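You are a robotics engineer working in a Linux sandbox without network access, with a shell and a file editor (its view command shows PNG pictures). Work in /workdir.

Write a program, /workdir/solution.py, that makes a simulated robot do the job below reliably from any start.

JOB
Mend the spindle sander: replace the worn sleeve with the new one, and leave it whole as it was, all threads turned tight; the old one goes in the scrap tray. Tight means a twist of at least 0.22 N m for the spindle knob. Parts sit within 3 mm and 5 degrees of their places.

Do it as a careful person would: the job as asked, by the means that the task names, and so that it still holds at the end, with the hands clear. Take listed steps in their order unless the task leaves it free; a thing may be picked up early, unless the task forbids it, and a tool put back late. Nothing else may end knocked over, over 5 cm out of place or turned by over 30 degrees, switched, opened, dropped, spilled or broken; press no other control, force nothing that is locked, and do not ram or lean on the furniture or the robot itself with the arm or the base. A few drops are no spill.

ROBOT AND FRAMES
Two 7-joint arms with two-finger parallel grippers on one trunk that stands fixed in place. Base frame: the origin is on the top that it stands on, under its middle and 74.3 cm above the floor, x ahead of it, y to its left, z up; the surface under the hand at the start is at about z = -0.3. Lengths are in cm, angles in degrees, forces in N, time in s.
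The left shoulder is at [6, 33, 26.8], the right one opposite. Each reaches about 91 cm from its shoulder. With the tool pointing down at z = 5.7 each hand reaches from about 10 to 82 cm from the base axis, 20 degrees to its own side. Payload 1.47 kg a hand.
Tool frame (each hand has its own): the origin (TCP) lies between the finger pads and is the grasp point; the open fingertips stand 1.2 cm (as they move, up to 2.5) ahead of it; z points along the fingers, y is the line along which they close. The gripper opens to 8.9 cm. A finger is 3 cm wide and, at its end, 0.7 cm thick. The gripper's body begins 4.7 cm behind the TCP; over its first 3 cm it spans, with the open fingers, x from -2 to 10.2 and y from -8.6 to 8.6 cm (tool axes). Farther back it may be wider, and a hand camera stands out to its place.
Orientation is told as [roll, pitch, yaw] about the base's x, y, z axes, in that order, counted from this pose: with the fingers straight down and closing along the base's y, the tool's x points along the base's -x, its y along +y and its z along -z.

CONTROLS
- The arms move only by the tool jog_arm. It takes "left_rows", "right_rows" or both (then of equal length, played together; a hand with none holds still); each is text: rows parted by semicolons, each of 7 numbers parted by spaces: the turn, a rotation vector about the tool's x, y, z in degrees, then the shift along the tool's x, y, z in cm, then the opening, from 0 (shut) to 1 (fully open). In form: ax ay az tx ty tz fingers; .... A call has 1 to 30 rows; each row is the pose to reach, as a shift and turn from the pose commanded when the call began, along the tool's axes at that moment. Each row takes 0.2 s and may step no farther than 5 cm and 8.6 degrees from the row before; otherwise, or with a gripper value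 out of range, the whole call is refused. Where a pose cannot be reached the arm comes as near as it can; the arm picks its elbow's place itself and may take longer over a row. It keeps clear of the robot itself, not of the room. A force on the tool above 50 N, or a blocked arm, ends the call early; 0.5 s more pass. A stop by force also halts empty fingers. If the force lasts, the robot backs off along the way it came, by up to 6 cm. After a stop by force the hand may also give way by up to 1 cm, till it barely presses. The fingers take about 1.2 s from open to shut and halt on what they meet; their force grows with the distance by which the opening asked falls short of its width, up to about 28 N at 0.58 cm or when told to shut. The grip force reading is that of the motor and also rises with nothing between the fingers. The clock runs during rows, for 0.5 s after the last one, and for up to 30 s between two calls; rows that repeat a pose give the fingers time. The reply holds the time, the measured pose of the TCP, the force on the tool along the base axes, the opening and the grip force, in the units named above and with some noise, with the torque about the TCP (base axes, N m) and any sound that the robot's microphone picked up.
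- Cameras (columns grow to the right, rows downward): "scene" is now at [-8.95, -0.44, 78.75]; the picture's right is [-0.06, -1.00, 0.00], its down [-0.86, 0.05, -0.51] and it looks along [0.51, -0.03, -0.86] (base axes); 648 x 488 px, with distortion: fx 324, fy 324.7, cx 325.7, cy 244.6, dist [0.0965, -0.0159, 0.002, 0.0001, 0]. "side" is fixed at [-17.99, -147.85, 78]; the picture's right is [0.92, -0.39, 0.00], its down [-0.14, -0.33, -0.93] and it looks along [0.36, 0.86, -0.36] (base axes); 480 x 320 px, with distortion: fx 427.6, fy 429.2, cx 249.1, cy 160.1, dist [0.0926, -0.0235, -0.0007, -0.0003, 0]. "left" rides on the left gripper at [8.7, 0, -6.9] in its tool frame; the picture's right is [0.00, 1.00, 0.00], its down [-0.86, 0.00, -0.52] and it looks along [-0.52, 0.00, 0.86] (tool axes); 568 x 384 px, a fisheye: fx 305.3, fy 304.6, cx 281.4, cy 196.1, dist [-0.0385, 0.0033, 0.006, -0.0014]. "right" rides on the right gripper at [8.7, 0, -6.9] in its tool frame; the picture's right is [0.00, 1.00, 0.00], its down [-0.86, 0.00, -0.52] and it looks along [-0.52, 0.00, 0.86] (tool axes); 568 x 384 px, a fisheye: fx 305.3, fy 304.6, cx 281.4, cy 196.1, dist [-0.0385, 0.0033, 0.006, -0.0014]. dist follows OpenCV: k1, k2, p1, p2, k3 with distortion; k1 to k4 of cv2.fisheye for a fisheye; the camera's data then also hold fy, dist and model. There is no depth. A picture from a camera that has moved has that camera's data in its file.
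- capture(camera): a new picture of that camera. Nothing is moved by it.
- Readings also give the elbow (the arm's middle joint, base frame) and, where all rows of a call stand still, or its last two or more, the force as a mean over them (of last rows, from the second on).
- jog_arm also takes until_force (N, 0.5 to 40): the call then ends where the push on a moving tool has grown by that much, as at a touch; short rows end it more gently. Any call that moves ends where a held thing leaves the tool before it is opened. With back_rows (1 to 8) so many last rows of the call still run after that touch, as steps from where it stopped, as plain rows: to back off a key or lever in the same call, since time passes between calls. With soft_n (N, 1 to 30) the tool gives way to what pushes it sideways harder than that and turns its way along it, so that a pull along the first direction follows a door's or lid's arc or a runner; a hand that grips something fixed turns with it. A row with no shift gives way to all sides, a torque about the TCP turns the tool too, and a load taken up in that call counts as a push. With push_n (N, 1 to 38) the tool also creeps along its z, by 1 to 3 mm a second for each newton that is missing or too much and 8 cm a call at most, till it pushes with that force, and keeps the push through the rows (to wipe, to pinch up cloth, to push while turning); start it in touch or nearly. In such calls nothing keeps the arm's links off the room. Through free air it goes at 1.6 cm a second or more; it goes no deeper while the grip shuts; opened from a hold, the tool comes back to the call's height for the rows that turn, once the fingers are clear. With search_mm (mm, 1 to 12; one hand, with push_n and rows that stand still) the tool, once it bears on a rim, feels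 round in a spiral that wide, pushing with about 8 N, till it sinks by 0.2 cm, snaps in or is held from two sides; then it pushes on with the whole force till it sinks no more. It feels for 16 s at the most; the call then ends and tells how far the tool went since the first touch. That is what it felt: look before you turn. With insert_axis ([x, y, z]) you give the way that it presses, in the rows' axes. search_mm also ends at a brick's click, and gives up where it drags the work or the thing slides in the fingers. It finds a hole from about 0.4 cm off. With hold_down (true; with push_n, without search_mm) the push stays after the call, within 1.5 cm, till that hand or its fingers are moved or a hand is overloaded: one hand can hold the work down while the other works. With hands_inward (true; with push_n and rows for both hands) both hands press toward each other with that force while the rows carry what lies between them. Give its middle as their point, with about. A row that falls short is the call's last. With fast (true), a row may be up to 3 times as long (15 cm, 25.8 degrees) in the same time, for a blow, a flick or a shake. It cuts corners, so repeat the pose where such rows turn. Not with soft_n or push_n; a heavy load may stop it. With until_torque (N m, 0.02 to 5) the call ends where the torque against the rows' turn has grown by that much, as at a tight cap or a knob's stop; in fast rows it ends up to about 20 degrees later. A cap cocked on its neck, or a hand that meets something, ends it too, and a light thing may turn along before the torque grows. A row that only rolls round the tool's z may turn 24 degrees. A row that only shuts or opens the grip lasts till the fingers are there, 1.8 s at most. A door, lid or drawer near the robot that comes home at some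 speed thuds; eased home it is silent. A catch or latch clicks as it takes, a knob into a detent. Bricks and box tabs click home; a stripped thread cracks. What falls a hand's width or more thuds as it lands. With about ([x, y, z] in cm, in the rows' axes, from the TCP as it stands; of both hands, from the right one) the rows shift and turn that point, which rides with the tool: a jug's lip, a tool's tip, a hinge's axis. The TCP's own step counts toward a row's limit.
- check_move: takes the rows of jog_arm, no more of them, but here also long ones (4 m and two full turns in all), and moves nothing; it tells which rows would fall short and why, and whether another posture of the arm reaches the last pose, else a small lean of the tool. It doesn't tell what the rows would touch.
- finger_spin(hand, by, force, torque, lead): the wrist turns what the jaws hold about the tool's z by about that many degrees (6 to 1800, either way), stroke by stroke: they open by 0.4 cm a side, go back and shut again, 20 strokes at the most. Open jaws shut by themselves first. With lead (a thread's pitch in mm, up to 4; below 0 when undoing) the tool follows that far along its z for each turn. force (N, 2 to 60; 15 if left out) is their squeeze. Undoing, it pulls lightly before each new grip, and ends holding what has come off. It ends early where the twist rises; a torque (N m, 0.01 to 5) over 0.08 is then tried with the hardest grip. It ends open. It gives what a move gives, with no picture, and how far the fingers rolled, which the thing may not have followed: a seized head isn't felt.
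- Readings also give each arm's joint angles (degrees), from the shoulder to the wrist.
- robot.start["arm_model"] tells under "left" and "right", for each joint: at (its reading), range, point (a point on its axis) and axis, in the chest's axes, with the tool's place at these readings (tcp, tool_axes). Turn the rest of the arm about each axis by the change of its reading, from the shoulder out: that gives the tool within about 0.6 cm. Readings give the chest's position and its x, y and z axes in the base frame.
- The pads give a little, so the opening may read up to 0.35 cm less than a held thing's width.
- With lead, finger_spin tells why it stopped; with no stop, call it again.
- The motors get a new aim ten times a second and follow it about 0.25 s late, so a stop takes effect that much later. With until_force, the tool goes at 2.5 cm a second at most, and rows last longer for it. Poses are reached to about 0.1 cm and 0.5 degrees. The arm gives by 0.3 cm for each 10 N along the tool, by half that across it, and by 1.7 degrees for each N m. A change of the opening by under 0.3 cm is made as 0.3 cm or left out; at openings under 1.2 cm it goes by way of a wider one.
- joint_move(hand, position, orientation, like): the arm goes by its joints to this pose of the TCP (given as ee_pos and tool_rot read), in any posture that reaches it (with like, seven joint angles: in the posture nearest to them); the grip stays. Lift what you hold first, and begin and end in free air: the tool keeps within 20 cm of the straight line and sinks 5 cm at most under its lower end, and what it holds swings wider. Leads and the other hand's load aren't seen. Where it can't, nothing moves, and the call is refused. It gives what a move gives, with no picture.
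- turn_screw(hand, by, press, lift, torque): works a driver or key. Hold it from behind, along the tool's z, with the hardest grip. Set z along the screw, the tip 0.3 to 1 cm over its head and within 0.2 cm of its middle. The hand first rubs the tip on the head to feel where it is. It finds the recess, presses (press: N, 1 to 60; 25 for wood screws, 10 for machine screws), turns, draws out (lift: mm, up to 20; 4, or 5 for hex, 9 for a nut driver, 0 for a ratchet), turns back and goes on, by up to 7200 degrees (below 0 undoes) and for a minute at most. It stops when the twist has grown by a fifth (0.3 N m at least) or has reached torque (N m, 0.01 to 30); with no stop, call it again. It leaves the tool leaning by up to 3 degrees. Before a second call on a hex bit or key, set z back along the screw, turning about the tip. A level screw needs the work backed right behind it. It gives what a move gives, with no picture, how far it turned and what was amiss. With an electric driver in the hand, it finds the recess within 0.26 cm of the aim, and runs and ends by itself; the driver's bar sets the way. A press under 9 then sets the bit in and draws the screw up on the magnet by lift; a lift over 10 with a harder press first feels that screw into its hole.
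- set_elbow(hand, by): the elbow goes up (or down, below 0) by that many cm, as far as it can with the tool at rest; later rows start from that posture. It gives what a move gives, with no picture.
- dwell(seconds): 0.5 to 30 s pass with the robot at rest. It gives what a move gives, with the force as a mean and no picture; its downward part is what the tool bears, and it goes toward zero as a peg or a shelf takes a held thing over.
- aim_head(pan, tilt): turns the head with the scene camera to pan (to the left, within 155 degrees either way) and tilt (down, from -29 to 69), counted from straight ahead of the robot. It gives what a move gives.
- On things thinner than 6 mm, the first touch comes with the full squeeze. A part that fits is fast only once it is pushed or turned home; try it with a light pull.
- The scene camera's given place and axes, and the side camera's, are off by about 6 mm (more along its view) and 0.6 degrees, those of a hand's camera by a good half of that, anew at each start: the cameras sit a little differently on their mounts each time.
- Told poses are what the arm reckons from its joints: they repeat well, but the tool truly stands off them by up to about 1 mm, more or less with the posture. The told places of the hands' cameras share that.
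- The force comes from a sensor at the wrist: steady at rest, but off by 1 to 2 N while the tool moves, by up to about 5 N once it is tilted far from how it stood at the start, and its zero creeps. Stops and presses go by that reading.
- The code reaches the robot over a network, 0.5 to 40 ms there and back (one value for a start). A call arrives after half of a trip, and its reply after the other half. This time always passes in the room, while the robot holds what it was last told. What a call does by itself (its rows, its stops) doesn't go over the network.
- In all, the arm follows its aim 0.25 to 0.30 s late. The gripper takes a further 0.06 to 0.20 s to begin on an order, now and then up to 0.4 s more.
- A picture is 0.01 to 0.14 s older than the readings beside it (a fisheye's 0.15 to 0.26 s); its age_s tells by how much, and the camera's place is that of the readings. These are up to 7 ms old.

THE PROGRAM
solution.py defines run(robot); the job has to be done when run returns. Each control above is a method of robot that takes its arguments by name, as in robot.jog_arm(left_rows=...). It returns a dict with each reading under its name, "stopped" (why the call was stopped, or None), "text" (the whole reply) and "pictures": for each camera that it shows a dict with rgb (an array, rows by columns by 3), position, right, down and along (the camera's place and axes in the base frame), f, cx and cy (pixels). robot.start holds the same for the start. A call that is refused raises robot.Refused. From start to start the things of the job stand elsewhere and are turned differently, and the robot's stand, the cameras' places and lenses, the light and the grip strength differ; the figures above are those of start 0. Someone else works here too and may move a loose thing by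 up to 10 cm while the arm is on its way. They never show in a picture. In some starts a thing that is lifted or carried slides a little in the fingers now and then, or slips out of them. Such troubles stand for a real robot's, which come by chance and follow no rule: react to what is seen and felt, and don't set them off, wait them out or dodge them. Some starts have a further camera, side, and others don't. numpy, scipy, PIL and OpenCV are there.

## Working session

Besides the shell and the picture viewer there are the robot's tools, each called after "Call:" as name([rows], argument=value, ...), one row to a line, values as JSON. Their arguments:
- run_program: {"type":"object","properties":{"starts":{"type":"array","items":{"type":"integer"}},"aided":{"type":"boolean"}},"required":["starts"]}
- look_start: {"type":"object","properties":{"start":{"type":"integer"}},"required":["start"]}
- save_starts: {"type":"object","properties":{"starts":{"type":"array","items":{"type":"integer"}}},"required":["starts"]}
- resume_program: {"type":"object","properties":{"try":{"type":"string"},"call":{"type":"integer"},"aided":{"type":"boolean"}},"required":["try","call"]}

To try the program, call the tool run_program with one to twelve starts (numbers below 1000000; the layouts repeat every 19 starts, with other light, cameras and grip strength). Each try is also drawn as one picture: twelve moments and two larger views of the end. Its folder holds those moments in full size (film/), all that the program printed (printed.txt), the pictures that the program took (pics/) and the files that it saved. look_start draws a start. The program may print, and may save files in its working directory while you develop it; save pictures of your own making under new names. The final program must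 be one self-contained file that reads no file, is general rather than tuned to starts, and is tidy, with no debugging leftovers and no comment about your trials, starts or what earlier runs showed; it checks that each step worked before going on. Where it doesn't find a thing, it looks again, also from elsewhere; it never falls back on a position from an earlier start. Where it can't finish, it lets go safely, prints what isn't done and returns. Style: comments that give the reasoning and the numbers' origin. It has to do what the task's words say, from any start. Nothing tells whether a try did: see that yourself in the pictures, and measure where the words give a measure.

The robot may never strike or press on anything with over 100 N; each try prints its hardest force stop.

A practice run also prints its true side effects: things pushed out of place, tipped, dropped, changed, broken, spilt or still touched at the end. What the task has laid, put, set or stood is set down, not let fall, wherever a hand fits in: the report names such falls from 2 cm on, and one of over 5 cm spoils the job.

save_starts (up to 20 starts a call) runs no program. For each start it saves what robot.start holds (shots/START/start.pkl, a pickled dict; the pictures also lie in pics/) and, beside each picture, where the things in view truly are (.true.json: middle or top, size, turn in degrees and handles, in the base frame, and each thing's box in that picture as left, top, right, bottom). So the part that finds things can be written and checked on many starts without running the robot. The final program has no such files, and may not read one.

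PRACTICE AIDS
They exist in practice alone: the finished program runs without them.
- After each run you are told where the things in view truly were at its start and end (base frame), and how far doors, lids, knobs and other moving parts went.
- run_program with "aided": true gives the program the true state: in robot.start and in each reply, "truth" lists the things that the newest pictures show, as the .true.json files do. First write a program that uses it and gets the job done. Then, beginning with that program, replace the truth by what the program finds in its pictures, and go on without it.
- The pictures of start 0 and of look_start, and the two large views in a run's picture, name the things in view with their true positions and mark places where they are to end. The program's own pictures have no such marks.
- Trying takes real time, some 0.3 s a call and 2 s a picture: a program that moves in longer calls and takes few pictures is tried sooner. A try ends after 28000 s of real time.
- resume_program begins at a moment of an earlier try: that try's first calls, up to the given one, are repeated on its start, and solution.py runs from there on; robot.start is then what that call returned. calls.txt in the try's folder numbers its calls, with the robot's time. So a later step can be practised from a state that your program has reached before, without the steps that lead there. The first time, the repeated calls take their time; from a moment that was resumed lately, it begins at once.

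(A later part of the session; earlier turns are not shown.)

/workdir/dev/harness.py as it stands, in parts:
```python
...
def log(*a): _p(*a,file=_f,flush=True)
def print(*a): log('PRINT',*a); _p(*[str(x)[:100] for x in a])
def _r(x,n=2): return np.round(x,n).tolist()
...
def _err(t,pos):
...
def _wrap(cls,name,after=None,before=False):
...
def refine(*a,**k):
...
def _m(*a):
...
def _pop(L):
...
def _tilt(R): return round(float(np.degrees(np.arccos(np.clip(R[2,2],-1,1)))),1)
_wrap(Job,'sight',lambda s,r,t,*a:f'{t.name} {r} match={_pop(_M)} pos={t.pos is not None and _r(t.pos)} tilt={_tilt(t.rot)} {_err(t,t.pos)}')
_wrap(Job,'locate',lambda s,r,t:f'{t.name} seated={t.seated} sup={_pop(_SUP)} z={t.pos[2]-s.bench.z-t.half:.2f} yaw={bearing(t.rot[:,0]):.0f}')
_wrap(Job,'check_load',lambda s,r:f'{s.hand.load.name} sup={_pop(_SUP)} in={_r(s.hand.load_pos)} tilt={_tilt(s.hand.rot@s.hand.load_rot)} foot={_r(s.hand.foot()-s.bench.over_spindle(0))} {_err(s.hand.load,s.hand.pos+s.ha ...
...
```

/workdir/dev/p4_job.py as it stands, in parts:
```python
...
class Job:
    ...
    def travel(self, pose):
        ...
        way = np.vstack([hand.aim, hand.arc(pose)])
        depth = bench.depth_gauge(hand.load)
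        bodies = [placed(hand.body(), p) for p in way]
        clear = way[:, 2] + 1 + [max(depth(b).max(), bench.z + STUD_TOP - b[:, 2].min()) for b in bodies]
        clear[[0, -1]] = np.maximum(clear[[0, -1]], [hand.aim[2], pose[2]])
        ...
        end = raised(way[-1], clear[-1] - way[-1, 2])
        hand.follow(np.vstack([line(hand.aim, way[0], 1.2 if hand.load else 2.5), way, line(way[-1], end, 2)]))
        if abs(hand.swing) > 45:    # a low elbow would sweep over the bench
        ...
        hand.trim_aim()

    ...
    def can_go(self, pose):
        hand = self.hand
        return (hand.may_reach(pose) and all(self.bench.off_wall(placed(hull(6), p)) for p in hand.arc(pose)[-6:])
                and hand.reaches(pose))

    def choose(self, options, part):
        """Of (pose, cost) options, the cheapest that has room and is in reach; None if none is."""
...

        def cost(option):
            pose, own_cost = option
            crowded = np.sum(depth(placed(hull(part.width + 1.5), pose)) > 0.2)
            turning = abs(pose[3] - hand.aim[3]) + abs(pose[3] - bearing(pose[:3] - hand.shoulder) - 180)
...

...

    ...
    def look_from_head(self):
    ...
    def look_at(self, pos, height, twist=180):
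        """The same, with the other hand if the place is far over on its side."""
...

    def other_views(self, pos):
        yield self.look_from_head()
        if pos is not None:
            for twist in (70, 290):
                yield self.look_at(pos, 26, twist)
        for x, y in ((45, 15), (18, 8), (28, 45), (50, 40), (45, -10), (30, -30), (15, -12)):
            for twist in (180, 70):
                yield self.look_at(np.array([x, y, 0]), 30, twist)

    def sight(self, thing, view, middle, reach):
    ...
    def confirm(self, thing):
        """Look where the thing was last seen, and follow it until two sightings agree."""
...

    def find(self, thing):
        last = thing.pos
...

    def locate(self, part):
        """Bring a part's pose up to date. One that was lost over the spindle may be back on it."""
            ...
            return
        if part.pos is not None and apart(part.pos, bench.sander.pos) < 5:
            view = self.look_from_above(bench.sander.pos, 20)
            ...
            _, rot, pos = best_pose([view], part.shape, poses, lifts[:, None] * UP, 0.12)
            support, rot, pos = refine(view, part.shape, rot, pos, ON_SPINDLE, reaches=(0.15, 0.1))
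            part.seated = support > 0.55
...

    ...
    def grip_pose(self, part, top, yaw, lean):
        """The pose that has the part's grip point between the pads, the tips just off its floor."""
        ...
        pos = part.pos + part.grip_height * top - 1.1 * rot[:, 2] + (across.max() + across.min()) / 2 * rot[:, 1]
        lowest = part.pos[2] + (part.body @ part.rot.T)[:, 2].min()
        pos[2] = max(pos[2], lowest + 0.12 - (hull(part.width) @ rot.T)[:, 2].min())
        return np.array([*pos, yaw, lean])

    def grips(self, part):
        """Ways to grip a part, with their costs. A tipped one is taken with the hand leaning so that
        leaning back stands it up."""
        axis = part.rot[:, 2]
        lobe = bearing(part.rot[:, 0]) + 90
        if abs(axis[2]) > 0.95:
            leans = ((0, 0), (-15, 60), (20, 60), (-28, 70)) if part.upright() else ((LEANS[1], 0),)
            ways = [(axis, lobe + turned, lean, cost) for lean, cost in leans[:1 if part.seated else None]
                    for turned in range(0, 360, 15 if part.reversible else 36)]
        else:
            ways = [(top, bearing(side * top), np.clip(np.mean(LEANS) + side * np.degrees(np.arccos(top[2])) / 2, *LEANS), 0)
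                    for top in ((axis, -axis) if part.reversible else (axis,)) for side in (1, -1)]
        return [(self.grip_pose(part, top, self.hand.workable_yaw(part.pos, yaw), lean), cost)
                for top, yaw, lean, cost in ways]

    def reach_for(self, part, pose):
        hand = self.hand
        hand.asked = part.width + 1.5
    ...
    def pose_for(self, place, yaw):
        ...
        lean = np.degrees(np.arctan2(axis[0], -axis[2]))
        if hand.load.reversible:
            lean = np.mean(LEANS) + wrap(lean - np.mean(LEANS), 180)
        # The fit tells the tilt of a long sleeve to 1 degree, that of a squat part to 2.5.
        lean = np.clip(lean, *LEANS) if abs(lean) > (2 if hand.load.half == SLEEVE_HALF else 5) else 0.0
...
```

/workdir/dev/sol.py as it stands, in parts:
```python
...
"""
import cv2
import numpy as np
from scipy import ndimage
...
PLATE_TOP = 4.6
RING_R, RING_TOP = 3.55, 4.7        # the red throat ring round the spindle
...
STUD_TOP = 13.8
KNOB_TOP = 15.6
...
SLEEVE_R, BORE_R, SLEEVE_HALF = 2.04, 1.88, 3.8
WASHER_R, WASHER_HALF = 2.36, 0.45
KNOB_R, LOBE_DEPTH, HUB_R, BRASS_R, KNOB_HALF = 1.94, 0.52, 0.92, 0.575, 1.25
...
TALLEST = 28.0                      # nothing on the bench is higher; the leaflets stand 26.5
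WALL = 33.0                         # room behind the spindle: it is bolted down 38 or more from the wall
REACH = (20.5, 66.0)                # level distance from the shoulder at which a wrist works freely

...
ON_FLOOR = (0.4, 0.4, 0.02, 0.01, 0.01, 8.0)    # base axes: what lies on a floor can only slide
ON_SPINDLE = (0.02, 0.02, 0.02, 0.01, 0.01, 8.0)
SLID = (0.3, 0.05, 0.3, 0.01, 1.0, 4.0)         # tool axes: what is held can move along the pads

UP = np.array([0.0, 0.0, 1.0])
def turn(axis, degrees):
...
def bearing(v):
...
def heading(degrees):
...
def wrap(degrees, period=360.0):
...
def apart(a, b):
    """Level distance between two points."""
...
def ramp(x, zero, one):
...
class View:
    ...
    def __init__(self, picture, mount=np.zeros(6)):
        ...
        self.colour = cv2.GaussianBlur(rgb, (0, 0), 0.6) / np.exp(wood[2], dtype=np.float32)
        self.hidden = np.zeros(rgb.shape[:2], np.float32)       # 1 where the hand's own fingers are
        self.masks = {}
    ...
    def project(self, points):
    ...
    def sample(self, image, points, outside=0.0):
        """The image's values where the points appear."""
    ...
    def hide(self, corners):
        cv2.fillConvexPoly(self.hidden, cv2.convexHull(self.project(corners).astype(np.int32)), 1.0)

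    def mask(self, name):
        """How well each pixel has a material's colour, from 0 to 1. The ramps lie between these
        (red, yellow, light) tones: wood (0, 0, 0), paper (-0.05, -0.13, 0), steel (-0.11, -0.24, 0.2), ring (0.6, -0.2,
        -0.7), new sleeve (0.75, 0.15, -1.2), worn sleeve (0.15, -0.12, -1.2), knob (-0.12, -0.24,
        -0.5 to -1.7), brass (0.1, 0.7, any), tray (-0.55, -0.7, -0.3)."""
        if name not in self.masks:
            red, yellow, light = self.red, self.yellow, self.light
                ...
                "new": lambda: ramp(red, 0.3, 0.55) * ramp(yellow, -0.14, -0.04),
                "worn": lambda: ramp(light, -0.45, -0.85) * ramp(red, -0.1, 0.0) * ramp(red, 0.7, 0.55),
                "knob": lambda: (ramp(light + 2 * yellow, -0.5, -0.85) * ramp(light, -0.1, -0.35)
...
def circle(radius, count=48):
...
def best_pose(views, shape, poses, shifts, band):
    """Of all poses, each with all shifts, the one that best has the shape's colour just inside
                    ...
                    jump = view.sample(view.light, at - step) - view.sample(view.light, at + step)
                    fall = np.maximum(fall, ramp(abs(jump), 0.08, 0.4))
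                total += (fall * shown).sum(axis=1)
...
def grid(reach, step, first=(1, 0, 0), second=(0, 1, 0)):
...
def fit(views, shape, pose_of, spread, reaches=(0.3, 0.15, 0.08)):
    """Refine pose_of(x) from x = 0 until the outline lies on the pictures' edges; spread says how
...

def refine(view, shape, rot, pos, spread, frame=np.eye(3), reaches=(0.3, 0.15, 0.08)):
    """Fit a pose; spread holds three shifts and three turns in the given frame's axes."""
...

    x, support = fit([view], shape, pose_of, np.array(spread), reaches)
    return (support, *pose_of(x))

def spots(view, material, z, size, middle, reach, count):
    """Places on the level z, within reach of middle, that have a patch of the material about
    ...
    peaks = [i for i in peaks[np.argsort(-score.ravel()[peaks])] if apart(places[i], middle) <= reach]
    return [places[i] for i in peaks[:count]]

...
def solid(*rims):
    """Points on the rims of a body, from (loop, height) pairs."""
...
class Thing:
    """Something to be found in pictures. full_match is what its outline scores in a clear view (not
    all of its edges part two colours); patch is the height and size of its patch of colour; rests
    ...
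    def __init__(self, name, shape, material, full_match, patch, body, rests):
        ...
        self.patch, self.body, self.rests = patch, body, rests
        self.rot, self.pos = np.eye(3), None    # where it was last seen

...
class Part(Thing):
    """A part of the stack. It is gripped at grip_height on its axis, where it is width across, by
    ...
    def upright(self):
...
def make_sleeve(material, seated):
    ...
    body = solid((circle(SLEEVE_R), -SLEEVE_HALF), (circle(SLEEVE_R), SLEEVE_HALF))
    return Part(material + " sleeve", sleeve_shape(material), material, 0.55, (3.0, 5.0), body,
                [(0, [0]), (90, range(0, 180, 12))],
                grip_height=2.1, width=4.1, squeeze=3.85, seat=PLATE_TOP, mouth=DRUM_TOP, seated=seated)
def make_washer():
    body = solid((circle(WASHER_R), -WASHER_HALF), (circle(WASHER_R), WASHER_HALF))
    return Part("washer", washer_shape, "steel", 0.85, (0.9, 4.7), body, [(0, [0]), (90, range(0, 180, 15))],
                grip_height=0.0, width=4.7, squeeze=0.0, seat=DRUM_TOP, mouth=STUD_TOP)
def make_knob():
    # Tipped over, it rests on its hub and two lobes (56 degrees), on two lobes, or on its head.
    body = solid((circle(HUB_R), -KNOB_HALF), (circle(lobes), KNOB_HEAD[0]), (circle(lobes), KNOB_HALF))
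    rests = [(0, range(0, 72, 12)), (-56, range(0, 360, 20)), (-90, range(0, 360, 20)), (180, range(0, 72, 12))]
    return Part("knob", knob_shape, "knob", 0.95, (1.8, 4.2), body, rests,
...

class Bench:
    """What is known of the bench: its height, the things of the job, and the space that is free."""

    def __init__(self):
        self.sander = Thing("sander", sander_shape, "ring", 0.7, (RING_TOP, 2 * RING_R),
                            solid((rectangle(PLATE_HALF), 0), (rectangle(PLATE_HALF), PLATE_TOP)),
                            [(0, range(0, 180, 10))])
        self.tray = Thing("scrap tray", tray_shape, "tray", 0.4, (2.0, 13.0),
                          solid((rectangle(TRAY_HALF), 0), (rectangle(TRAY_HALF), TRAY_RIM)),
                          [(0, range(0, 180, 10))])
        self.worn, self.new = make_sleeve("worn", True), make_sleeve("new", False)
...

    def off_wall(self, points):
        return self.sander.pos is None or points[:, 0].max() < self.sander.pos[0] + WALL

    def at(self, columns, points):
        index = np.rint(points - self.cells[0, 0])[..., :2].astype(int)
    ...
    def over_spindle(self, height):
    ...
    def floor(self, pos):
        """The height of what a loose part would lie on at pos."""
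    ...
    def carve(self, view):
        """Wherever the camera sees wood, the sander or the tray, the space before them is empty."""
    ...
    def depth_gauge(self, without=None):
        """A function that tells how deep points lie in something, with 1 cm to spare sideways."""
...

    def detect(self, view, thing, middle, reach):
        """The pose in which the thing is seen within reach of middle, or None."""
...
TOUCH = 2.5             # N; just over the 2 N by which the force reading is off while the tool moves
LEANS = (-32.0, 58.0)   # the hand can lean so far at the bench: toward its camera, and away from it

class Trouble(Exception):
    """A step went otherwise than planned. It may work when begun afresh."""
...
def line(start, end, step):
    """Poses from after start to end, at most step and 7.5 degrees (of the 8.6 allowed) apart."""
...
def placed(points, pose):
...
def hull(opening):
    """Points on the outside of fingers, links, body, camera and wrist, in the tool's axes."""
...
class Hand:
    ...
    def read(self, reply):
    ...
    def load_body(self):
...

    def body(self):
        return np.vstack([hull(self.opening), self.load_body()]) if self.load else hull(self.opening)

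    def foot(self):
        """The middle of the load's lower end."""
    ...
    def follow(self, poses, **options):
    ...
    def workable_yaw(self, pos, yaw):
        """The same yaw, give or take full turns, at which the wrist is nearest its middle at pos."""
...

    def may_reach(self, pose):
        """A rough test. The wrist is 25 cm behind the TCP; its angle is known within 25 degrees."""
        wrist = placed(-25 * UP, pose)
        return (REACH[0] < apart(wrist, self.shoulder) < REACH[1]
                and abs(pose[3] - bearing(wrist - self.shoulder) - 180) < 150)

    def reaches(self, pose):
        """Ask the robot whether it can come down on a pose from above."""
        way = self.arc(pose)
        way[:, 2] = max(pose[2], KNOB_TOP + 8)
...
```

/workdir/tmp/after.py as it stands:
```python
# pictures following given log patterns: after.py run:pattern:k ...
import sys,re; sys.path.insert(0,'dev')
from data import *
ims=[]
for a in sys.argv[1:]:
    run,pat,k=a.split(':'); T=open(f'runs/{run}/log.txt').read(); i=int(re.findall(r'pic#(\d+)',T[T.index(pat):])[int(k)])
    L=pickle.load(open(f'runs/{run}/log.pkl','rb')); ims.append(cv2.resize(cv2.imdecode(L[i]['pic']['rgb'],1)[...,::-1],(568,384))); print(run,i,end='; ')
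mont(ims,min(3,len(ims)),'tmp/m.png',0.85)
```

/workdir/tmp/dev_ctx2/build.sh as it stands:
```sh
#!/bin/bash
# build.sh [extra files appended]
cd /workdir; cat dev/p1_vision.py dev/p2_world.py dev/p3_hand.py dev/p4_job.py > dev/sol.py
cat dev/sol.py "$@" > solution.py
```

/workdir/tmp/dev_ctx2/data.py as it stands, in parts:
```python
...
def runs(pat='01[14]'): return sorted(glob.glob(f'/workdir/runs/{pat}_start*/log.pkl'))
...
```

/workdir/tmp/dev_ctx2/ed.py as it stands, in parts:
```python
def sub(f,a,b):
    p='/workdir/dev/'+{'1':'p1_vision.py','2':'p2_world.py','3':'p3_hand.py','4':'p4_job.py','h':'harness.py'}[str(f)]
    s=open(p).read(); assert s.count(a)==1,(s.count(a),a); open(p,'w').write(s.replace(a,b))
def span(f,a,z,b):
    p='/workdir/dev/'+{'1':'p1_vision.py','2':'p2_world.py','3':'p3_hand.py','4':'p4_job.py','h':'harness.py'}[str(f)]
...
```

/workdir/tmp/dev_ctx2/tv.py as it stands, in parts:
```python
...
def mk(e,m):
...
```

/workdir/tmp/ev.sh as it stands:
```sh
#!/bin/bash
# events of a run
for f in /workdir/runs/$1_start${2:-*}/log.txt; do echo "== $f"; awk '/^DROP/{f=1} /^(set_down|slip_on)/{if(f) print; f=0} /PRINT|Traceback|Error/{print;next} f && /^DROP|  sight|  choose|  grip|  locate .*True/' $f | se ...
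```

View /workdir/tmp/m.png

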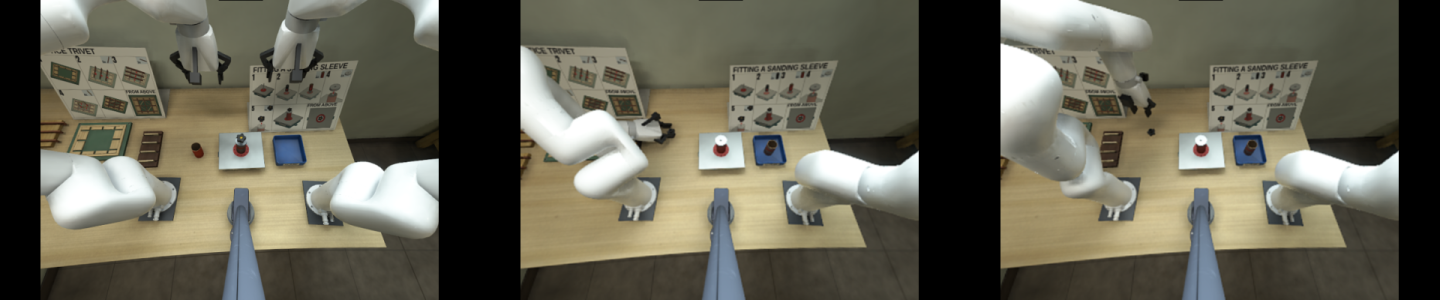

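```bash
cd /workdir/dev && python3 - <<'E'
from ed import *
# --- vision
sub(1,'''        cv2.fillConvexPoly(self.hidden, cv2.convexHull(self.project(corners).astype(np.int32)), 1.0)
''','''        cv2.fillConvexPoly(self.hidden, cv2.convexHull(self.project(corners).astype(np.int32)), 1.0)
        self.masks = {}
''')
sub(1,"# 1 where the hand's own fingers are","# 1 where something known is in the way")
span(1,'''        """How well each pixel has a material's''',"        if name not in self.masks",'''        """How well each pixel has a material's colour, from 0 to 1. The ramps lie between these
        (red, yellow, light) tones: wood (0, 0, 0), paper (-0.05, -0.13, 0), steel (-0.11, -0.24, 0.2),
        ring (0.6, -0.2, -0.7), new sleeve (0.75, 0.15, -1.2), worn sleeve (0.05, -0.2, -0.4 to -1.4),
        knob (-0.12, -0.24, -0.5 to -1.7), brass (0.1, 0.7, any), tray (-0.55, -0.7, -0.3)."""
''')
sub(1,'''"worn": lambda: ramp(light, -0.45, -0.85) * ramp(red, -0.1, 0.0) * ramp(red, 0.7, 0.55),''','''"worn": lambda: (ramp(light, -0.1, -0.35) * ramp(red, -0.08, -0.01)
                                 * ramp(yellow - 0.2 * red, -0.06, -0.14) * ramp(red, 0.75, 0.6)),''')
sub(1,"ramp(abs(jump), 0.08, 0.4)","ramp(abs(jump), 0.05, 0.25)")
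sub(1,"SLID = (","TUMBLED = (0.7, 0.7, 0.7, 12.0, 12.0, 12.0)\nSLID = (")
sub(1,"def refine(view, shape,","def refine(views, shape,")
sub(1,"fit([view], shape, pose_of, np.array(spread), reaches)","fit(views, shape, pose_of, np.array(spread), reaches)")
# --- world
span(2,'''    """Something to be found in pictures.''',"        self.rot, self.pos = np.eye(3), None",'''    """Something to be found in pictures. least_match is what its outline has to score (not all
    of its edges part two colours); patch is the height and size of its patch of colour; it looks
    different at each of the headings."""

    def __init__(self, name, shape, material, least_match, patch, body, headings):
        self.name, self.shape, self.material, self.least_match = name, shape, material, least_match
        self.patch, self.body, self.headings = patch, body, headings
''')
sub(2,'''material, 0.55, (3.0, 5.0), body,
                [(0, [0]), (90, range(0, 180, 12))],''','''material, 0.38, (3.0, 5.0), body, [0],''')
sub(2,'''0.85, (0.9, 4.7), body, [(0, [0]), (90, range(0, 180, 15))],''','''0.5, (0.9, 4.7), body, [0],''')
span(2,"    # Tipped over, it rests on its hub","    body = solid((circle(HUB_R)","")
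span(2,"    rests = [(0, range(0, 72, 12))","\n\nclass Bench",'''    return Part("knob", knob_shape, "knob", 0.65, (1.8, 4.2), body, range(0, 72, 12), grip_height=0.5,
                width=3.7, squeeze=0.0, seat=KNOB_TOP - 2 * KNOB_HALF, mouth=STUD_TOP, reversible=False)
''')
sub(2,'''"ring", 0.7, (RING_TOP''','''"ring", 0.38, (RING_TOP''')
sub(2,'''PLATE_TOP)),
                            [(0, range(0, 180, 10))])''','''PLATE_TOP)),
                            range(0, 180, 10))''')
sub(2,'''"tray", 0.4, (2.0''','''"tray", 0.2, (2.0''')
sub(2,'''TRAY_RIM)),
                          [(0, range(0, 180, 10))])''','''TRAY_RIM)),
                          range(0, 180, 10))''')
span(2,"    def off_wall(self","    def at(self",'''    def past_wall(self, points):
        """By how much the points come too near the wall."""
        return 0.0 if self.sander.pos is None else max(0.0, points[:, 0].max() - self.sander.pos[0] - WALL)

''')
span(2,"    def detect(self",None,'''    def hide_stack(self, view):
        """The black drum, and what sits on it, could be taken for a loose part."""
        top = KNOB_TOP if self.knob.seated else STUD_TOP
        view.hide(self.sander.pos + solid((circle(SLEEVE_R), RING_TOP), (circle(WASHER_R), top)))

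    def likely_places(self, view, thing, middle, reach, free_above=TALLEST - 1):
        """Patches of the thing's colour, as places on their floors. The leaflets show pictures of
        the parts, so a part's place counts only if it has been seen free above some height."""
        height, size = thing.patch
        if thing not in self.parts:
            return [spot - height * UP for spot in spots(view, thing.material, self.z + height, size, middle, reach)]
        self.hide_stack(view)
        free = ndimage.minimum_filter(self.filled, 5) <= free_above
        places = [spot - height * UP for level in (0.0, PLATE_TOP)
                  for spot in spots(view, thing.material, self.z + level + height, size, middle, reach)]
        return [p for p in places if abs(self.floor(p) - p[2]) < 1 and self.at(free, p) and p[0] > ROBOT_FRONT]

    def detect(self, view, thing, middle, reach):
        """The pose in which the thing is seen standing within reach of middle, or None."""
        places = self.likely_places(view, thing, middle, reach)
        if thing is self.washer:    # on the steel table it makes no patch
            places += list(self.over_spindle(PLATE_TOP) + grid(5.5, 5.5))
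        rots, lift = [turn("z", h) for h in thing.headings], -thing.body[:, 2].min() * UP
        best = (thing.least_match, None)
        for place in places:
            match, *pose = self.match([view], thing, rots, place + lift, 2.5, ON_FLOOR)
            if match > best[0]:
                best = (match, pose)
            if best[0] > 1.3 * thing.least_match:
                break
        return best[1]

    def detect_tumbled(self, views, part, place):
        """The pose of a part that lies or leans anyhow near a place, or None. Its middle is about
        where all views show its colour; from there every attitude is tried."""
        for view in views:
            self.hide_stack(view)
        cloud = grid(5, 0.5)[:, None] + np.arange(0, 10, 0.5)[:, None] * UP + [place[0], place[1], self.z]
        coloured = np.min([view.sample(view.mask(part.material), cloud) for view in views], axis=0)
        middle = cloud.reshape(-1, 3)[ndimage.gaussian_filter(coloured.reshape(21, 21, -1), 2.5, mode="constant").argmax()]
        fits = []
        for tilt in range(0, 91 if part.reversible else 181, 30):
            rots = [turn("z", toward) @ turn("y", tilt) @ turn("z", h)
                    for toward in range(0, 360, 15 if tilt % 180 else 360) for h in part.headings]
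            fits.append(self.match(views, part, rots, middle, 1.0, TUMBLED))
        match, rot, pos = max(fits, key=lambda found: found[0])
        return (rot, pos) if match > 0.8 * part.least_match else None

    @staticmethod
    def match(views, thing, rots, pos, reach, spread):
        """Fit the thing near pos, coarse to fine. The match is colour score times outline support."""
        band = 2.2 * np.linalg.norm(pos - views[0].eye) / views[0].picture["f"]     # the blur is 2 pixels
        coarse = max(band, 0.35)
        _, rot, pos = best_pose(views, thing.shape, [(rot, pos) for rot in rots], grid(reach, coarse), coarse)
        support, rot, pos = refine(views, thing.shape, rot, pos, spread, reaches=(1.5 * coarse, coarse, band / 2))
        return support * best_pose(views, thing.shape, [(rot, pos)], np.zeros((1, 3)), band)[0], rot, pos
''')
sub(1,"def spots(view, material, z, size, middle, reach, count):","def spots(view, material, z, size, middle, reach):")
sub(1,"for i in peaks[:count]]","for i in peaks[:12]]")
sub(1,"REACH = (20.5","ROBOT_FRONT = 9.0                   # the trunk and the arms' feet stand behind this x\nREACH = (20.5")
# --- hand
sub(3,"LEANS = (-32.0, 58.0)","LEANS = (-30.0, 45.0)")
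span(3,"    def body(self):","    def foot(self)",'''    def body(self, pose, opening):
        """Points on the empty hand at a pose. The wrist's housing bulges by 13 cm, except outward."""
        ring = placed(circle(13.0, 16) - 27 * UP, pose)
        bulge = ring[apart(ring.T, self.shoulder) < apart(ring.mean(axis=0), self.shoulder) + 5]
        return np.vstack([placed(hull(opening), pose), bulge])

''')
span(3,"    def may_reach(self","    def reaches(self",'''    def may_reach(self, pose):
        """A rough test. The wrist is 25 cm behind the TCP; its angle is known within 25 degrees.
        Fingers that point outward would line up with the forearm, and the elbow would swing down;
        beyond the other shoulder the arm would lie low across the bench."""
        wrist = placed(-25 * UP, pose)
        return (max(REACH[0], apart(pose, self.shoulder) - 4) < apart(wrist, self.shoulder) < REACH[1]
                and abs(pose[3] - bearing(wrist - self.shoulder) - 180) < 150 and self.sign * pose[1] > -30)

''')
# --- job
span(4,"        depth = bench.depth_gauge(hand.load)\n        bodies","        clear = way[:, 2] + 1",'''        way[1:-1, 0] -= [bench.past_wall(hand.body(p, hand.opening)) for p in way[1:-1]]
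        depth, load = bench.depth_gauge(hand.load), hand.load_body() if hand.load else np.zeros(3)
        bodies = [np.vstack([hand.body(p, hand.opening), placed(load, p)]) for p in way]
''')
sub(4,'''        hand.follow(np.vstack([line(hand.aim, way[0], 1.2 if hand.load else 2.5), way, line(way[-1], end, 2)]))''','''        hand.follow(np.vstack([line(hand.aim, way[0], 1.2 if hand.load else 2.5), way[0],
                               *[line(a, b, 4) for a, b in zip(way, way[1:])], line(way[-1], end, 2)]))''')
span(4,"        return (hand.may_reach(pose) and all(","    def choose",'''        return hand.may_reach(pose) and not self.bench.past_wall(hand.body(pose, 6)) and hand.reaches(pose)

''')
sub(4,"depth(placed(hull(part.width + 1.5), pose))","depth(hand.body(pose, part.width + 1.5))")
span(4,"    def other_views(self","        for x, y in ((45",'''    def other_views(self, pos):
        if pos is not None:
            yield self.look_at(pos, 26)
        yield self.look_from_head()
        if pos is not None:
            for twist in (70, 290):
                yield self.look_at(pos, 26, twist)
''')
span(4,"    def find(self, thing):","    def locate(self",'''    def examine(self, part, place):
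        """Look at a place from three sides, for a part that has fallen."""
        pose = self.bench.detect_tumbled([self.look_at(place, 20, twist) for twist in (80, 180, 280)], part, place)
        if pose:
            part.rot, part.pos = pose
        return pose is not None

    def find(self, thing):
        bench, last, examined = self.bench, thing.pos, []
        if last is not None and self.confirm(thing):
            return
        for view in self.other_views(last):
            if self.sight(thing, view, (35, 0), 60) and self.confirm(thing):
                return
            if thing in bench.parts and last is not None:
                places = sorted(bench.likely_places(view, thing, last, 45, free_above=0)[:4], key=lambda p: apart(p, last))
                for place in [p for p in places if all(apart(p, old) > 4 for old in examined)][:2]:
                    examined.append(place)
                    if self.examine(thing, place):
                        return
        thing.pos = last
        raise Trouble(f"the {thing.name} is nowhere to be seen")

''')
s=open('p4_job.py').read().replace("refine(view,","refine([view],").replace("apart(part.pos, bench.sander.pos) < 5:","apart(part.pos, bench.sander.pos) < 14:"); open('p4_job.py','w').write(s)
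sub(4,'''        lowest = part.pos[2] + (part.body @ part.rot.T)[:, 2].min()
        pos[2] = max(pos[2], lowest + 0.12 - (hull(part.width) @ rot.T)[:, 2].min())
''','''        pos[2] = max(pos[2], self.bench.floor(part.pos) + 0.12 - (hull(part.width) @ rot.T)[:, 2].min())
''')
span(4,"    def grips(self, part):","    def reach_for",'''    def grips(self, part):
        """Ways to grip a part, with their costs. A tipped one is best taken with the hand leaning
        so that leaning back stands it up."""
        axis = part.rot[:, 2]
        if abs(axis[2]) > 0.95:
            yaws = bearing(part.rot[:, 0]) + 90 + np.arange(0, 360, 36 if part is self.bench.knob else 15)
        else:
            yaws = bearing(axis) + np.array([0, 180])
        tops = [top for top in (axis, -axis) if top[2] > -0.3] if part.reversible else [axis]
        options = []
        for top, yaw, lean in product(tops, yaws, [0] if part.seated else np.arange(LEANS[0], LEANS[1] + 1, 15)):
            standing = wrap(lean - np.degrees(np.arctan2(top @ heading(yaw), top[2])))
            cost = 60 * (lean != 0 and part.upright()) + abs(lean) / 3 + 1.5 * abs(standing - np.clip(standing, *LEANS))
            options.append((self.grip_pose(part, top, self.hand.workable_yaw(part.pos, yaw), lean), cost))
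        return options

''')
sub(4,'''        if hand.load.reversible:
            lean = np.mean(LEANS) + wrap(lean - np.mean(LEANS), 180)
''','''        if hand.load.reversible:    # on either end; on its side where it would topple (from 28 degrees on)
            lean = np.mean(LEANS) + wrap(lean - np.mean(LEANS), 180)
            if abs(lean - np.clip(lean, *LEANS)) > 20:
                lean -= np.copysign(90, lean)
''')
sub(1,"import cv2\n","from itertools import product\n\nimport cv2\n")
sub('h',"_wrap(Job,'locate',","_wrap(Job,'examine',lambda s,r,t,p:f'{t.name} {r} at {_r(p,0)} match={_pop(_M)} '+(f'pos={_r(t.pos,1)} tilt={_tilt(t.rot)} ' if r else '')+_err(t,t.pos if r else p))\n_wrap(Job,'locate',")
E
./build.sh dev/harness.py dev/x2.py; cd ..; sed -i 's/|  choose|/|  examine|  choose|/' tmp/ev.sh
cat > tmp/d1.py <<'E'
# offline: standing detection, true & false matches
import sys; sys.path.insert(0,'dev')
from tv import *
from multiprocessing import Pool
N={'knob':'spindle knob','washer':'drum washer','new sleeve':'new sleeve','worn sleeve':'worn sleeve'}
M=[]; _m=Bench.match
def m(*a): r=_m(*a); M.append(r); return (min(r[0],0),)+r[1:]
Bench.match=staticmethod(m)
def one(f):
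    L=load(f); b=Bench(); out=[]; T={}
    for i,e in enumerate(L):
        b.sander.rot,b.sander.pos=e['sander']; b.tray.rot,b.tray.pos=e['tray']; v=mk(e,e['mount']); T.update(e['T'])
        if e['load']: continue
        b.carve(v)
        if i<13 or e['p'][2]<16 or i>45: continue
        b.knob.seated=False
        for t in b.parts:
            tr=T[N[t.name]]; c=np.array(tr['centre']); near=apart(c,e['p'])<9 and apart(c,b.sander.pos)>3
            if not near and i%5: continue
            M.clear(); b.detect(v,t,e['p'],30)
            if near and tr['tilt']<5 and e['cam']!='scene': out.append((t.name,'true',max([r[0] for r in M if apart(r[2],c)<1]+[0]),f[14:-8],i))
            bad=[r for r in M if apart(r[2],c)>1 or 20<tr['tilt']<160 or (t is b.knob and tr['tilt']>20)]
            if bad: r=max(bad,key=lambda r:r[0]); out.append((t.name,'false',r[0],f[14:-8],i,round(apart(r[2],c)),tr['tilt']))
    return out
R=sum(Pool(2).map(one,runs('022')+runs('028')),[])
for n in N:
    a=sorted([r for r in R if r[:2]==(n,'true')],key=lambda r:r[2]); b=sorted([r for r in R if r[:2]==(n,'false')],key=lambda r:-r[2])
    print(n,len(a),'med',round(a[len(a)//2][2],2),'low',[(round(float(r[2]),2),*r[3:]) for r in a[:3]],'\n   false',len(b),[(round(float(r[2]),2),*r[3:]) for r in b[:4]])
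E
time python3 tmp/d1.py
```

```text
knob 18 med 0.89 low [(0.83, '022_start18', 33), (0.84, '022_start18', 14), (0.85, '022_start9', 14)] 
   false 69 [(0.41, '028_start9', 25, 37, 90), (0.38, '028_start3', 15, 0, 180), (0.28, '028_start3', 38, 0, 180), (0.28, '028_start6', 14, 30, 0)]
washer 25 med 0.83 low [(0.63, '022_start8', 29), (0.66, '022_start8', 15), (0.8, '022_start6', 26)] 
   false 67 [(0.82, '028_start6', 20, 32, 0), (0.75, '028_start9', 35, 27, 0), (0.68, '028_start9', 25, 7, 0), (0.63, '028_start9', 40, 31, 0)]
new sleeve 19 med 0.67 low [(0.39, '028_start6', 25), (0.46, '028_start0', 29), (0.5, '022_start8', 20)] 
   false 3 [(0.11, '028_start0', 20, 33, 0), (0.09, '028_start9', 15, 4, 0), (0.02, '028_start6', 35, 24, 0)]
worn sleeve 9 med 0.55 low [(0.46, '022_start3', 19), (0.47, '028_start3', 24), (0.48, '022_start2', 19)] 
   false 70 [(0.25, '028_start9', 25, 2, 0), (0.22, '028_start6', 20, 2, 90), (0.19, '022_start2', 20, 46, 0), (0.14, '028_start0', 21, 30, 60)]
real	0m43.586s
user	1m21.181s
sys	0m0.480s
```

Call:
run_program(starts=[0,3,6,9], aided=true)

```text
start 0: the program ran to its end; ended at 4768 s after 2918 calls; force stops 0; side effects: none; picture: runs/029_start0/film.png
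truly, at the start (base frame, cm): new sleeve middle [37.9, 17.8, 3.5], turned 21.0 degrees; drum washer middle [34.0, 0.5, 12.3], turned -91.0 degrees; spindle knob middle [34.0, 0.4, 14.0], turned -91.0 degrees; worn sleeve middle [34.0, 0.5, 8.1], turned -91.0 degrees; scrap tray top [33.7, -21.5, 0.1], turned -91.0 degrees; leaflet middle [56.5, -19.7, 13.0], turned -85.0 degrees; scrap tray middle [33.7, -21.5, 1.7], turned -91.0 degrees
truly, at the end (base frame, cm): new sleeve middle [37.9, 17.8, 3.5], turned 21.0 degrees; drum washer middle [34.0, 0.5, 12.3], turned -90.0 degrees; spindle knob middle [31.9, 3.6, 6.0], turned 60.0 degrees; worn sleeve middle [33.9, 0.4, 8.1], turned -90.0 degrees; scrap tray top [33.7, -21.5, 0.1], turned -91.0 degrees; pale diagonal middle [40.8, 41.9, 1.6], turned -91.0 degrees; pale diagonal middle [36.3, 42.0, 1.6], turned -91.0 degrees; pale diagonal middle [45.3, 41.9, 1.6], turned -91.0 degrees; diagonal holder middle [38.5, 42.0, 0.5], turned -91.0 degrees; pale diagonal middle [31.8, 42.1, 1.6], turned -91.0 degrees; leaflet middle [65.6, 58.1, 13.0], turned -91.0 degrees; short trivet strip middle [36.1, 88.0, 1.6], turned -91.0 degrees
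Trouble: the knob is no longer in the fingers
Trouble: the knob is nowhere to be seen
Trouble: the knob is nowhere to be seen
Trouble: the knob is nowhere to be seen
Trouble: the knob is nowhere to be seen
Trouble: the knob is nowhere to be seen
Not done: take off the knob; take off the washer; put the worn sleeve in the scrap tray; put on the

start 3: the program ran to its end; ended at 2079 s after 1452 calls; force stops 0; side effects: sleeve worn was dropped, not set down; picture: runs/029_start3/film.png
truly, at the start (base frame, cm): new sleeve middle [25.7, 20.0, 3.2], turned -161.0 degrees; drum washer middle [26.3, 0.5, 12.1], turned -86.0 degrees; spindle knob middle [26.3, 0.4, 13.8], turned -86.0 degrees; worn sleeve middle [26.3, 0.5, 7.8], turned -86.0 degrees; scrap tray top [27.7, -21.4, -0.2], turned -86.0 degrees; leaflet middle [48.4, -23.6, 12.7], turned -86.0 degrees; scrap tray middle [27.7, -21.4, 1.4], turned -86.0 degrees; pale diagonal middle [34.2, 42.7, 1.3], turned -86.0 degrees; pale diagonal middle [29.7, 42.4, 1.3], turned -86.0 degrees
truly, at the end (base frame, cm): rubber drum middle [26.3, 0.5, 7.8], turned -86.0 degrees; new sleeve middle [25.7, 20.0, 3.2], turned -161.0 degrees; drum washer middle [43.0, 12.1, -0.1], turned 170.0 degrees; spindle knob middle [38.3, 22.1, 0.7], turned 129.0 degrees; worn sleeve middle [29.9, -23.5, 1.9], turned -176.0 degrees; scrap tray top [27.7, -21.4, -0.2], turned -86.0 degrees; pale diagonal middle [34.2, 42.7, 1.3], turned -86.0 degrees; pale diagonal middle [29.7, 42.4, 1.3], turned -86.0 degrees; pale diagonal middle [25.2, 42.1, 1.3], turned -86.0 degrees; diagonal holder middle [27.5, 42.2, 0.2], turned -86.0 degrees; pale diagonal middle [20.8, 41.8, 1.3], turned -86.0 degrees
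Trouble: the knob is no longer in the fingers
Trouble: the worn sleeve is no longer in the fingers
Trouble: the scrap tray is nowhere to be seen
Trouble: the worn sleeve is nowhere to be seen
Trouble: the scrap tray is nowhere to be seen
Trouble: the scrap tray is nowhere to be seen
Trouble: the worn sleeve is nowhere to be seen
Not done: put the worn sleeve in the scrap tray; put on the new sleeve; put back the washer; screw t

start 6: the program ran to its end; ended at 1016 s after 744 calls; force stops 4, the hardest at 68 N; side effects: scrap tray was pushed out of place; picture: runs/029_start6/film.png
truly, at the start (base frame, cm): new sleeve middle [43.1, 21.3, 3.3], turned -65.0 degrees; drum washer middle [28.0, 9.8, 12.1], turned -89.0 degrees; spindle knob middle [28.0, 9.6, 13.8], turned -89.0 degrees; worn sleeve middle [28.0, 9.8, 7.9], turned -89.0 degrees; scrap tray top [28.4, -12.2, -0.1], turned -89.0 degrees; leaflet middle [54.3, -16.4, 12.7], turned -84.0 degrees; scrap tray middle [28.4, -12.2, 1.5], turned -89.0 degrees
truly, at the end (base frame, cm): rubber drum middle [28.0, 9.8, 7.8], turned -89.0 degrees; new sleeve middle [36.0, 14.3, 7.9], turned -70.0 degrees; drum washer middle [32.0, 39.1, -0.1], turned -40.0 degrees; spindle knob middle [32.1, 28.1, 0.7], turned 37.0 degrees; worn sleeve middle [19.7, -13.6, 3.7], turned -95.0 degrees; scrap tray top [18.4, -13.7, -0.1], turned -98.0 degrees; leaflet middle [46.5, -25.2, 12.7], turned -47.0 degrees; scrap tray middle [18.4, -13.7, 1.5], turned -98.0 degrees
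Trouble: the worn sleeve is no longer in the fingers
Trouble: the new sleeve is no longer in the fingers
Trouble: the new sleeve is nowhere to be seen
Trouble: the left hand didn't get where it was sent. stopped in row 7 (left hand): the force on the 
Trouble: the left hand didn't get where it was sent. stopped in row 9 (left hand): the force on the 
Trouble: the left hand didn't get where it was sent. stopped in row 10 (left hand): the force on the
Trouble: the left hand didn't get where it was sent. stopped in row 7 (left hand): the force on the 
Not done: put on the new sleeve; put back the washer; screw the knob tight.

start 9: the program ran to its end; ended at 498 s after 349 calls; force stops 0; side effects: sleeve worn was dropped, not set down; picture: runs/029_start9/film.png
truly, at the start (base frame, cm): new sleeve middle [27.1, 20.2, 3.4], turned -10.0 degrees; drum washer middle [26.7, 4.7, 12.2], turned -97.0 degrees; spindle knob middle [26.7, 4.6, 13.9], turned -97.0 degrees; worn sleeve middle [26.7, 4.7, 8.0], turned -97.0 degrees; scrap tray top [24.1, -17.1, 0.0], turned -97.0 degrees; leaflet middle [47.5, -16.4, 12.8], turned -103.0 degrees; scrap tray middle [24.1, -17.1, 1.6], turned -97.0 degrees
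truly, at the end (base frame, cm): rubber drum middle [26.7, 4.7, 7.9], turned -97.0 degrees; new sleeve middle [27.1, 20.2, 3.4], turned -10.0 degrees; drum washer middle [40.9, 23.5, 0.0], turned -103.0 degrees; spindle knob middle [30.8, 18.4, 1.2], turned -151.0 degrees; worn sleeve middle [32.0, -8.0, 1.6], turned -103.0 degrees; scrap tray top [24.1, -17.2, 0.0], turned -97.0 degrees; leaflet middle [47.5, -16.4, 12.8], turned -103.0 degrees; scrap tray middle [24.1, -17.2, 1.6], turned -97.0 degrees; pale diagonal middle [28.9, 46.2, 1.5], turned -97.0 degrees; pale diagonal middle [33.4, 45.7, 1.5], turned -97.0 degrees; pale diagonal middle [37.9, 45.2, 1.5], turned -97.0 degrees; diagonal holder middle [35.6, 45.4, 0.4], turned -97.0 degrees; pale diagonal middle [42.3, 44.6, 1.5], turned -97.0 degrees; leaflet middle [64.3, 58.6, 12.8], turned -97.0 degrees
Trouble: the knob is no longer in the fingers
Trouble: the knob is no longer in the fingers
Trouble: the washer is no longer in the fingers
Trouble: the worn sleeve is no longer in the fingers
Trouble: the fingers met something on their way to the worn sleeve
Trouble: the fingers met something on their way to the worn sleeve
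Trouble: the fingers met something on their way to the worn sleeve
Trouble: the fingers met something on their way to the worn sleeve
Trouble: the fingers met something on their way to the worn sleeve
Not done: put the worn sleeve in the scrap tray; put on the new sleeve; put back the washer; screw t
```

```bash
cd /workdir && cat > tmp/ev.sh <<'E'
#!/bin/bash
for f in /workdir/runs/$1_start${2:-*}/log.txt; do echo "== $f"; awk '/^DROP/{f=1} /^(slip_on)/{f=0} /PRINT|Traceback|Error/{print;next} f && /^DROP|  sight.*True|  examine|  choose|  grip|  locate .*True/' $f | grep -v "no longer in the f" | sed 's/match=//; s/truetilt/tt/; s/, /,/g; s/PRINT //; s/\.0\([],]\)/\1/g; s/ pos=\[[^]]*\]//; s/ sleeve//' | cut -c1-120 | uniq | head -${3:-40}; done
E
tmp/ev.sh 029 0 8; tmp/ev.sh 029 3 20; tmp/ev.sh 029 6 30; tmp/ev.sh 029 9 26; grep -B3 -m1 "force on the tool passed" runs/029_start6/log.txt | cut -c1-150
```

```text
== /workdir/runs/029_start0/log.txt
DROP knob [3.1,2.4,17.5]
  examine knob False at [58,37,-0] ([0.12,0.09,0.08],7) err=[26.43,33.54,-6.31] tt=90
  examine knob False at [79,26,-0] ([0.2,0.11,0.11],7) err=[47.43,22.54,-6.31] tt=90
  examine knob False at [52,-15,-0] ([0.19,0.16,0.08],7) err=[19.93,-18.46,-6.31] tt=90
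  examine knob False at [71,-3,-0] ([0.01,0.01,0.01],7) err=[39.43,-6.96,-6.31] tt=90
  examine knob False at [59,-13,-0] ([0.05,0.04,0.03],7) err=[27.43,-16.46,-6.31] tt=90
  examine knob False at [13,27,-0] ([0,0,0],7) err=[-18.57,23.54,-6.31] tt=90
  examine knob False at [37,18,-0] ([0.05,0.03,0.02],7) err=[5.43,14.54,-6.31] tt=90
== /workdir/runs/029_start3/log.txt
DROP knob [11,15.3,14.7]
  examine knob True at [39,22,-1] ([0.96,0.78,0.67],7) tilt=178.1 err=[0.05,-0.16,0.16] tt=180
  locate washer seated=True sup=([],0) z=12.20 yaw=0
  choose left [26.3,0.5,13.2,270,0]
  grip washer sup=([],0) in=[0.02,0.04,1.12]
  choose left [43,12,1,165,0]
  sight washer True ([0.83],1) tilt=0.0 err=[-0.01,-0.04,-0.03] tt=0
  sight scrap tray True ([0.67],1) tilt=0.0 err=[0.08,-0.2,-1.97] tt=0
  locate worn seated=True sup=([],0) z=4.60 yaw=0
  choose right [26.3,0.5,11,240,0]
  grip worn sup=([],0) in=[-0,-0.02,3.1]
  choose right [27.8,-21.6,6.8,240,0]
DROP worn [2.7,-17.7,14.8]
  sight scrap tray True ([0.67],1) tilt=0.0 err=[1.02,-0.41,-1.98] tt=0
  sight scrap tray True ([0.3],1) tilt=0.0 err=[-1.52,-0.06,-1.97] tt=0
  sight scrap tray True ([0.45],1) tilt=0.0 err=[-0.11,0.1,-1.98] tt=0
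  sight scrap tray True ([0.24],1) tilt=0.0 err=[0.54,0.44,-1.98] tt=0
  sight scrap tray True ([0.4,0.12],2) tilt=0.0 err=[0.25,-0.14,-1.98] tt=0
  sight scrap tray True ([0.21],1) tilt=0.0 err=[-1.88,-0.21,-1.97] tt=0
Trouble: the scrap tray is nowhere to be seen
== /workdir/runs/029_start6/log.txt
DROP worn [1.8,-10.1,14.8]
  sight scrap tray True ([0.43],1) tilt=0.0 err=[0.18,-0.04,-2.03] tt=0
  examine worn True at [30,-6,-1] ([0.53,0.19,0.09],4) tilt=61.9 err=[0,0.07,0.02] tt=62
  choose right [29.9,-5.8,7.1,91.1,0]
  grip worn sup=([0.88],1) in=[-1.86,0.06,2.15]
  choose right [23.5,-3.7,6.5,121.1,45]
  sight worn True ([0.47],1) tilt=0.0 err=[0.05,0.06,-0.02] tt=0
  choose right [23.1,-2.8,6.5,225,0]
  grip worn sup=([0.7],1) in=[-0.03,-0,3.23]
  choose right [28.6,-12.2,6.9,195,0]
  sight worn True ([0.6],1) tilt=0.0 err=[-0.01,0,-0.41] tt=0
  sight new True ([0.7],1) tilt=0.0 err=[0,0.03,-0.01] tt=0
  choose left [43.1,21.3,6.5,164.9,0]
  grip new sup=([0.9],1) in=[-0.03,0.08,3.17]
  choose left [28,9.9,20.3,164.9,0]
DROP new [8.1,4.4,14.7]
  sight new True ([0.59],1) tilt=0.0 err=[-0.06,0,-0.01] tt=0
  sight new True ([0.63],1) tilt=0.0 err=[-0.08,-0.01,-0.01] tt=0
  examine new False at [36,13,4] ([0.05,0.03,0.02],4) err=[0.13,-1.58,-3.82] tt=0
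  sight new True ([0.66],1) tilt=0.0 err=[3.56,1.53,-4.62] tt=0
  sight new True ([0.83],1) tilt=0.0 err=[0.07,0.05,-0] tt=0
  sight new True ([0.59,0.11,0.03],4) tilt=0.0 err=[-0,-0.01,-0.01] tt=0
  sight new True ([0.42,0.03],2) tilt=0.0 err=[-0.08,0,-0.01] tt=0
  sight new True ([0.67,0.17],2) tilt=0.0 err=[-0.09,0.02,-0.01] tt=0
  examine new False at [41,15,-1] ([0.06,0.05,0.02],4) err=[5.13,0.42,-8.42] tt=0
  sight new True ([0.77],1) tilt=0.0 err=[-0.07,0.11,-0.01] tt=0
  sight new True ([0.81],1) tilt=0.0 err=[-0.03,0.08,-0.01] tt=0
  sight new True ([0.7],1) tilt=0.0 err=[0.08,-0.01,-0.01] tt=0
  examine new False at [37,19,4] ([0.03,0.03,0.03],4) err=[0.63,4.92,-3.83] tt=0
  examine new False at [38,29,-1] ([0.01,0,0],4) err=[2.13,14.92,-8.43] tt=0
== /workdir/runs/029_start9/log.txt
DROP knob [0,-0,14.8]
  locate knob seated=True sup=([0.89],1) z=13.61 yaw=63
  grip knob sup=([],0) in=[-0.04,-0.08,1.66]
  choose left [34.1,31,2.5,261.3,0]
DROP knob [6.5,11.7,14.8]
  examine knob True at [31,19,-0] ([0.76,0.76,0.23],7) tilt=57.2 err=[0.01,0.12,-0.19] tt=58
  locate washer seated=True sup=([],0) z=12.20 yaw=0
  choose left [26.7,4.8,13.3,180,0]
  grip washer sup=([],0) in=[0.07,0.05,1.06]
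  choose left [40.9,24.1,1.1,180,0]
DROP washer [14.3,19.2,15.6]
  sight washer True ([0.9],1) tilt=0.0 err=[-0.09,0.07,0.03] tt=0
  sight scrap tray True ([0.47],1) tilt=0.0 err=[0.2,0.18,-2.02] tt=0
  locate worn seated=True sup=([],0) z=4.60 yaw=0
  choose right [26.7,4.8,11.2,195,0]
  grip worn sup=([],0) in=[-0.01,-0.05,3.21]
  choose right [24.3,-16.9,6.9,210,0]
DROP worn [0.2,-12.7,14.8]
  sight scrap tray True ([0.44],1) tilt=0.0 err=[0.07,0.02,-2.01] tt=0
  examine worn True at [31,-8,-0] ([0.43,0.26,0.03],4) tilt=89.3 err=[0.01,0.03,0.18] tt=90
  choose right [29.7,-7.4,2.9,347.2,-15]
Trouble: the fingers met something on their way to the worn
  sight scrap tray True ([0.37],1) tilt=0.0 err=[0.03,-0,-2.02] tt=0
  examine worn True at [31,-8,-0] ([0.42,0.14,0.03],4) tilt=87.5 err=[-0,0.04,0.21] tt=90
  choose right [29.7,-7.4,3,347,-15]
Trouble: the fingers met something on their way to the worn
    615 jog l  t=862.5 p=[44.95, -10.05, 29.46] r=[-0.1, 0.0, 22.2] f=[0.0, 0.0, 0.2] mz=-0.01 o=3.81 g=0.0 q3,7=7,-108  
    617 pic#119 left
  sight new sleeve True match=([0.66], 1) pos=[36.05, 14.3, 7.89] tilt=0.0 err=[0.05, -0.0, -0.01] truetilt=0
    619 jog l  t=865.5 p=[44.55, -6.07, 26.98] r=[-3.9, 0.7, 44.8] f=[0.3, 1.0, -4.0] mz=-0.01 o=4.13 g=0.2 q3,7=5,-90 stopped in row 7 (left hand): t
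```

```bash
cd /workdir && python3 tmp/after.py "029_start0:DROP knob:1" "029_start3:DROP worn:0" "029_start9:DROP worn:0" "029_start6:DROP worn:0" "029_start6:DROP new:0" "029_start6:DROP new:3"
```

```text
029_start0 15; 029_start3 22; 029_start9 23; 029_start6 18; 029_start6 31; 029_start6 34; 
```

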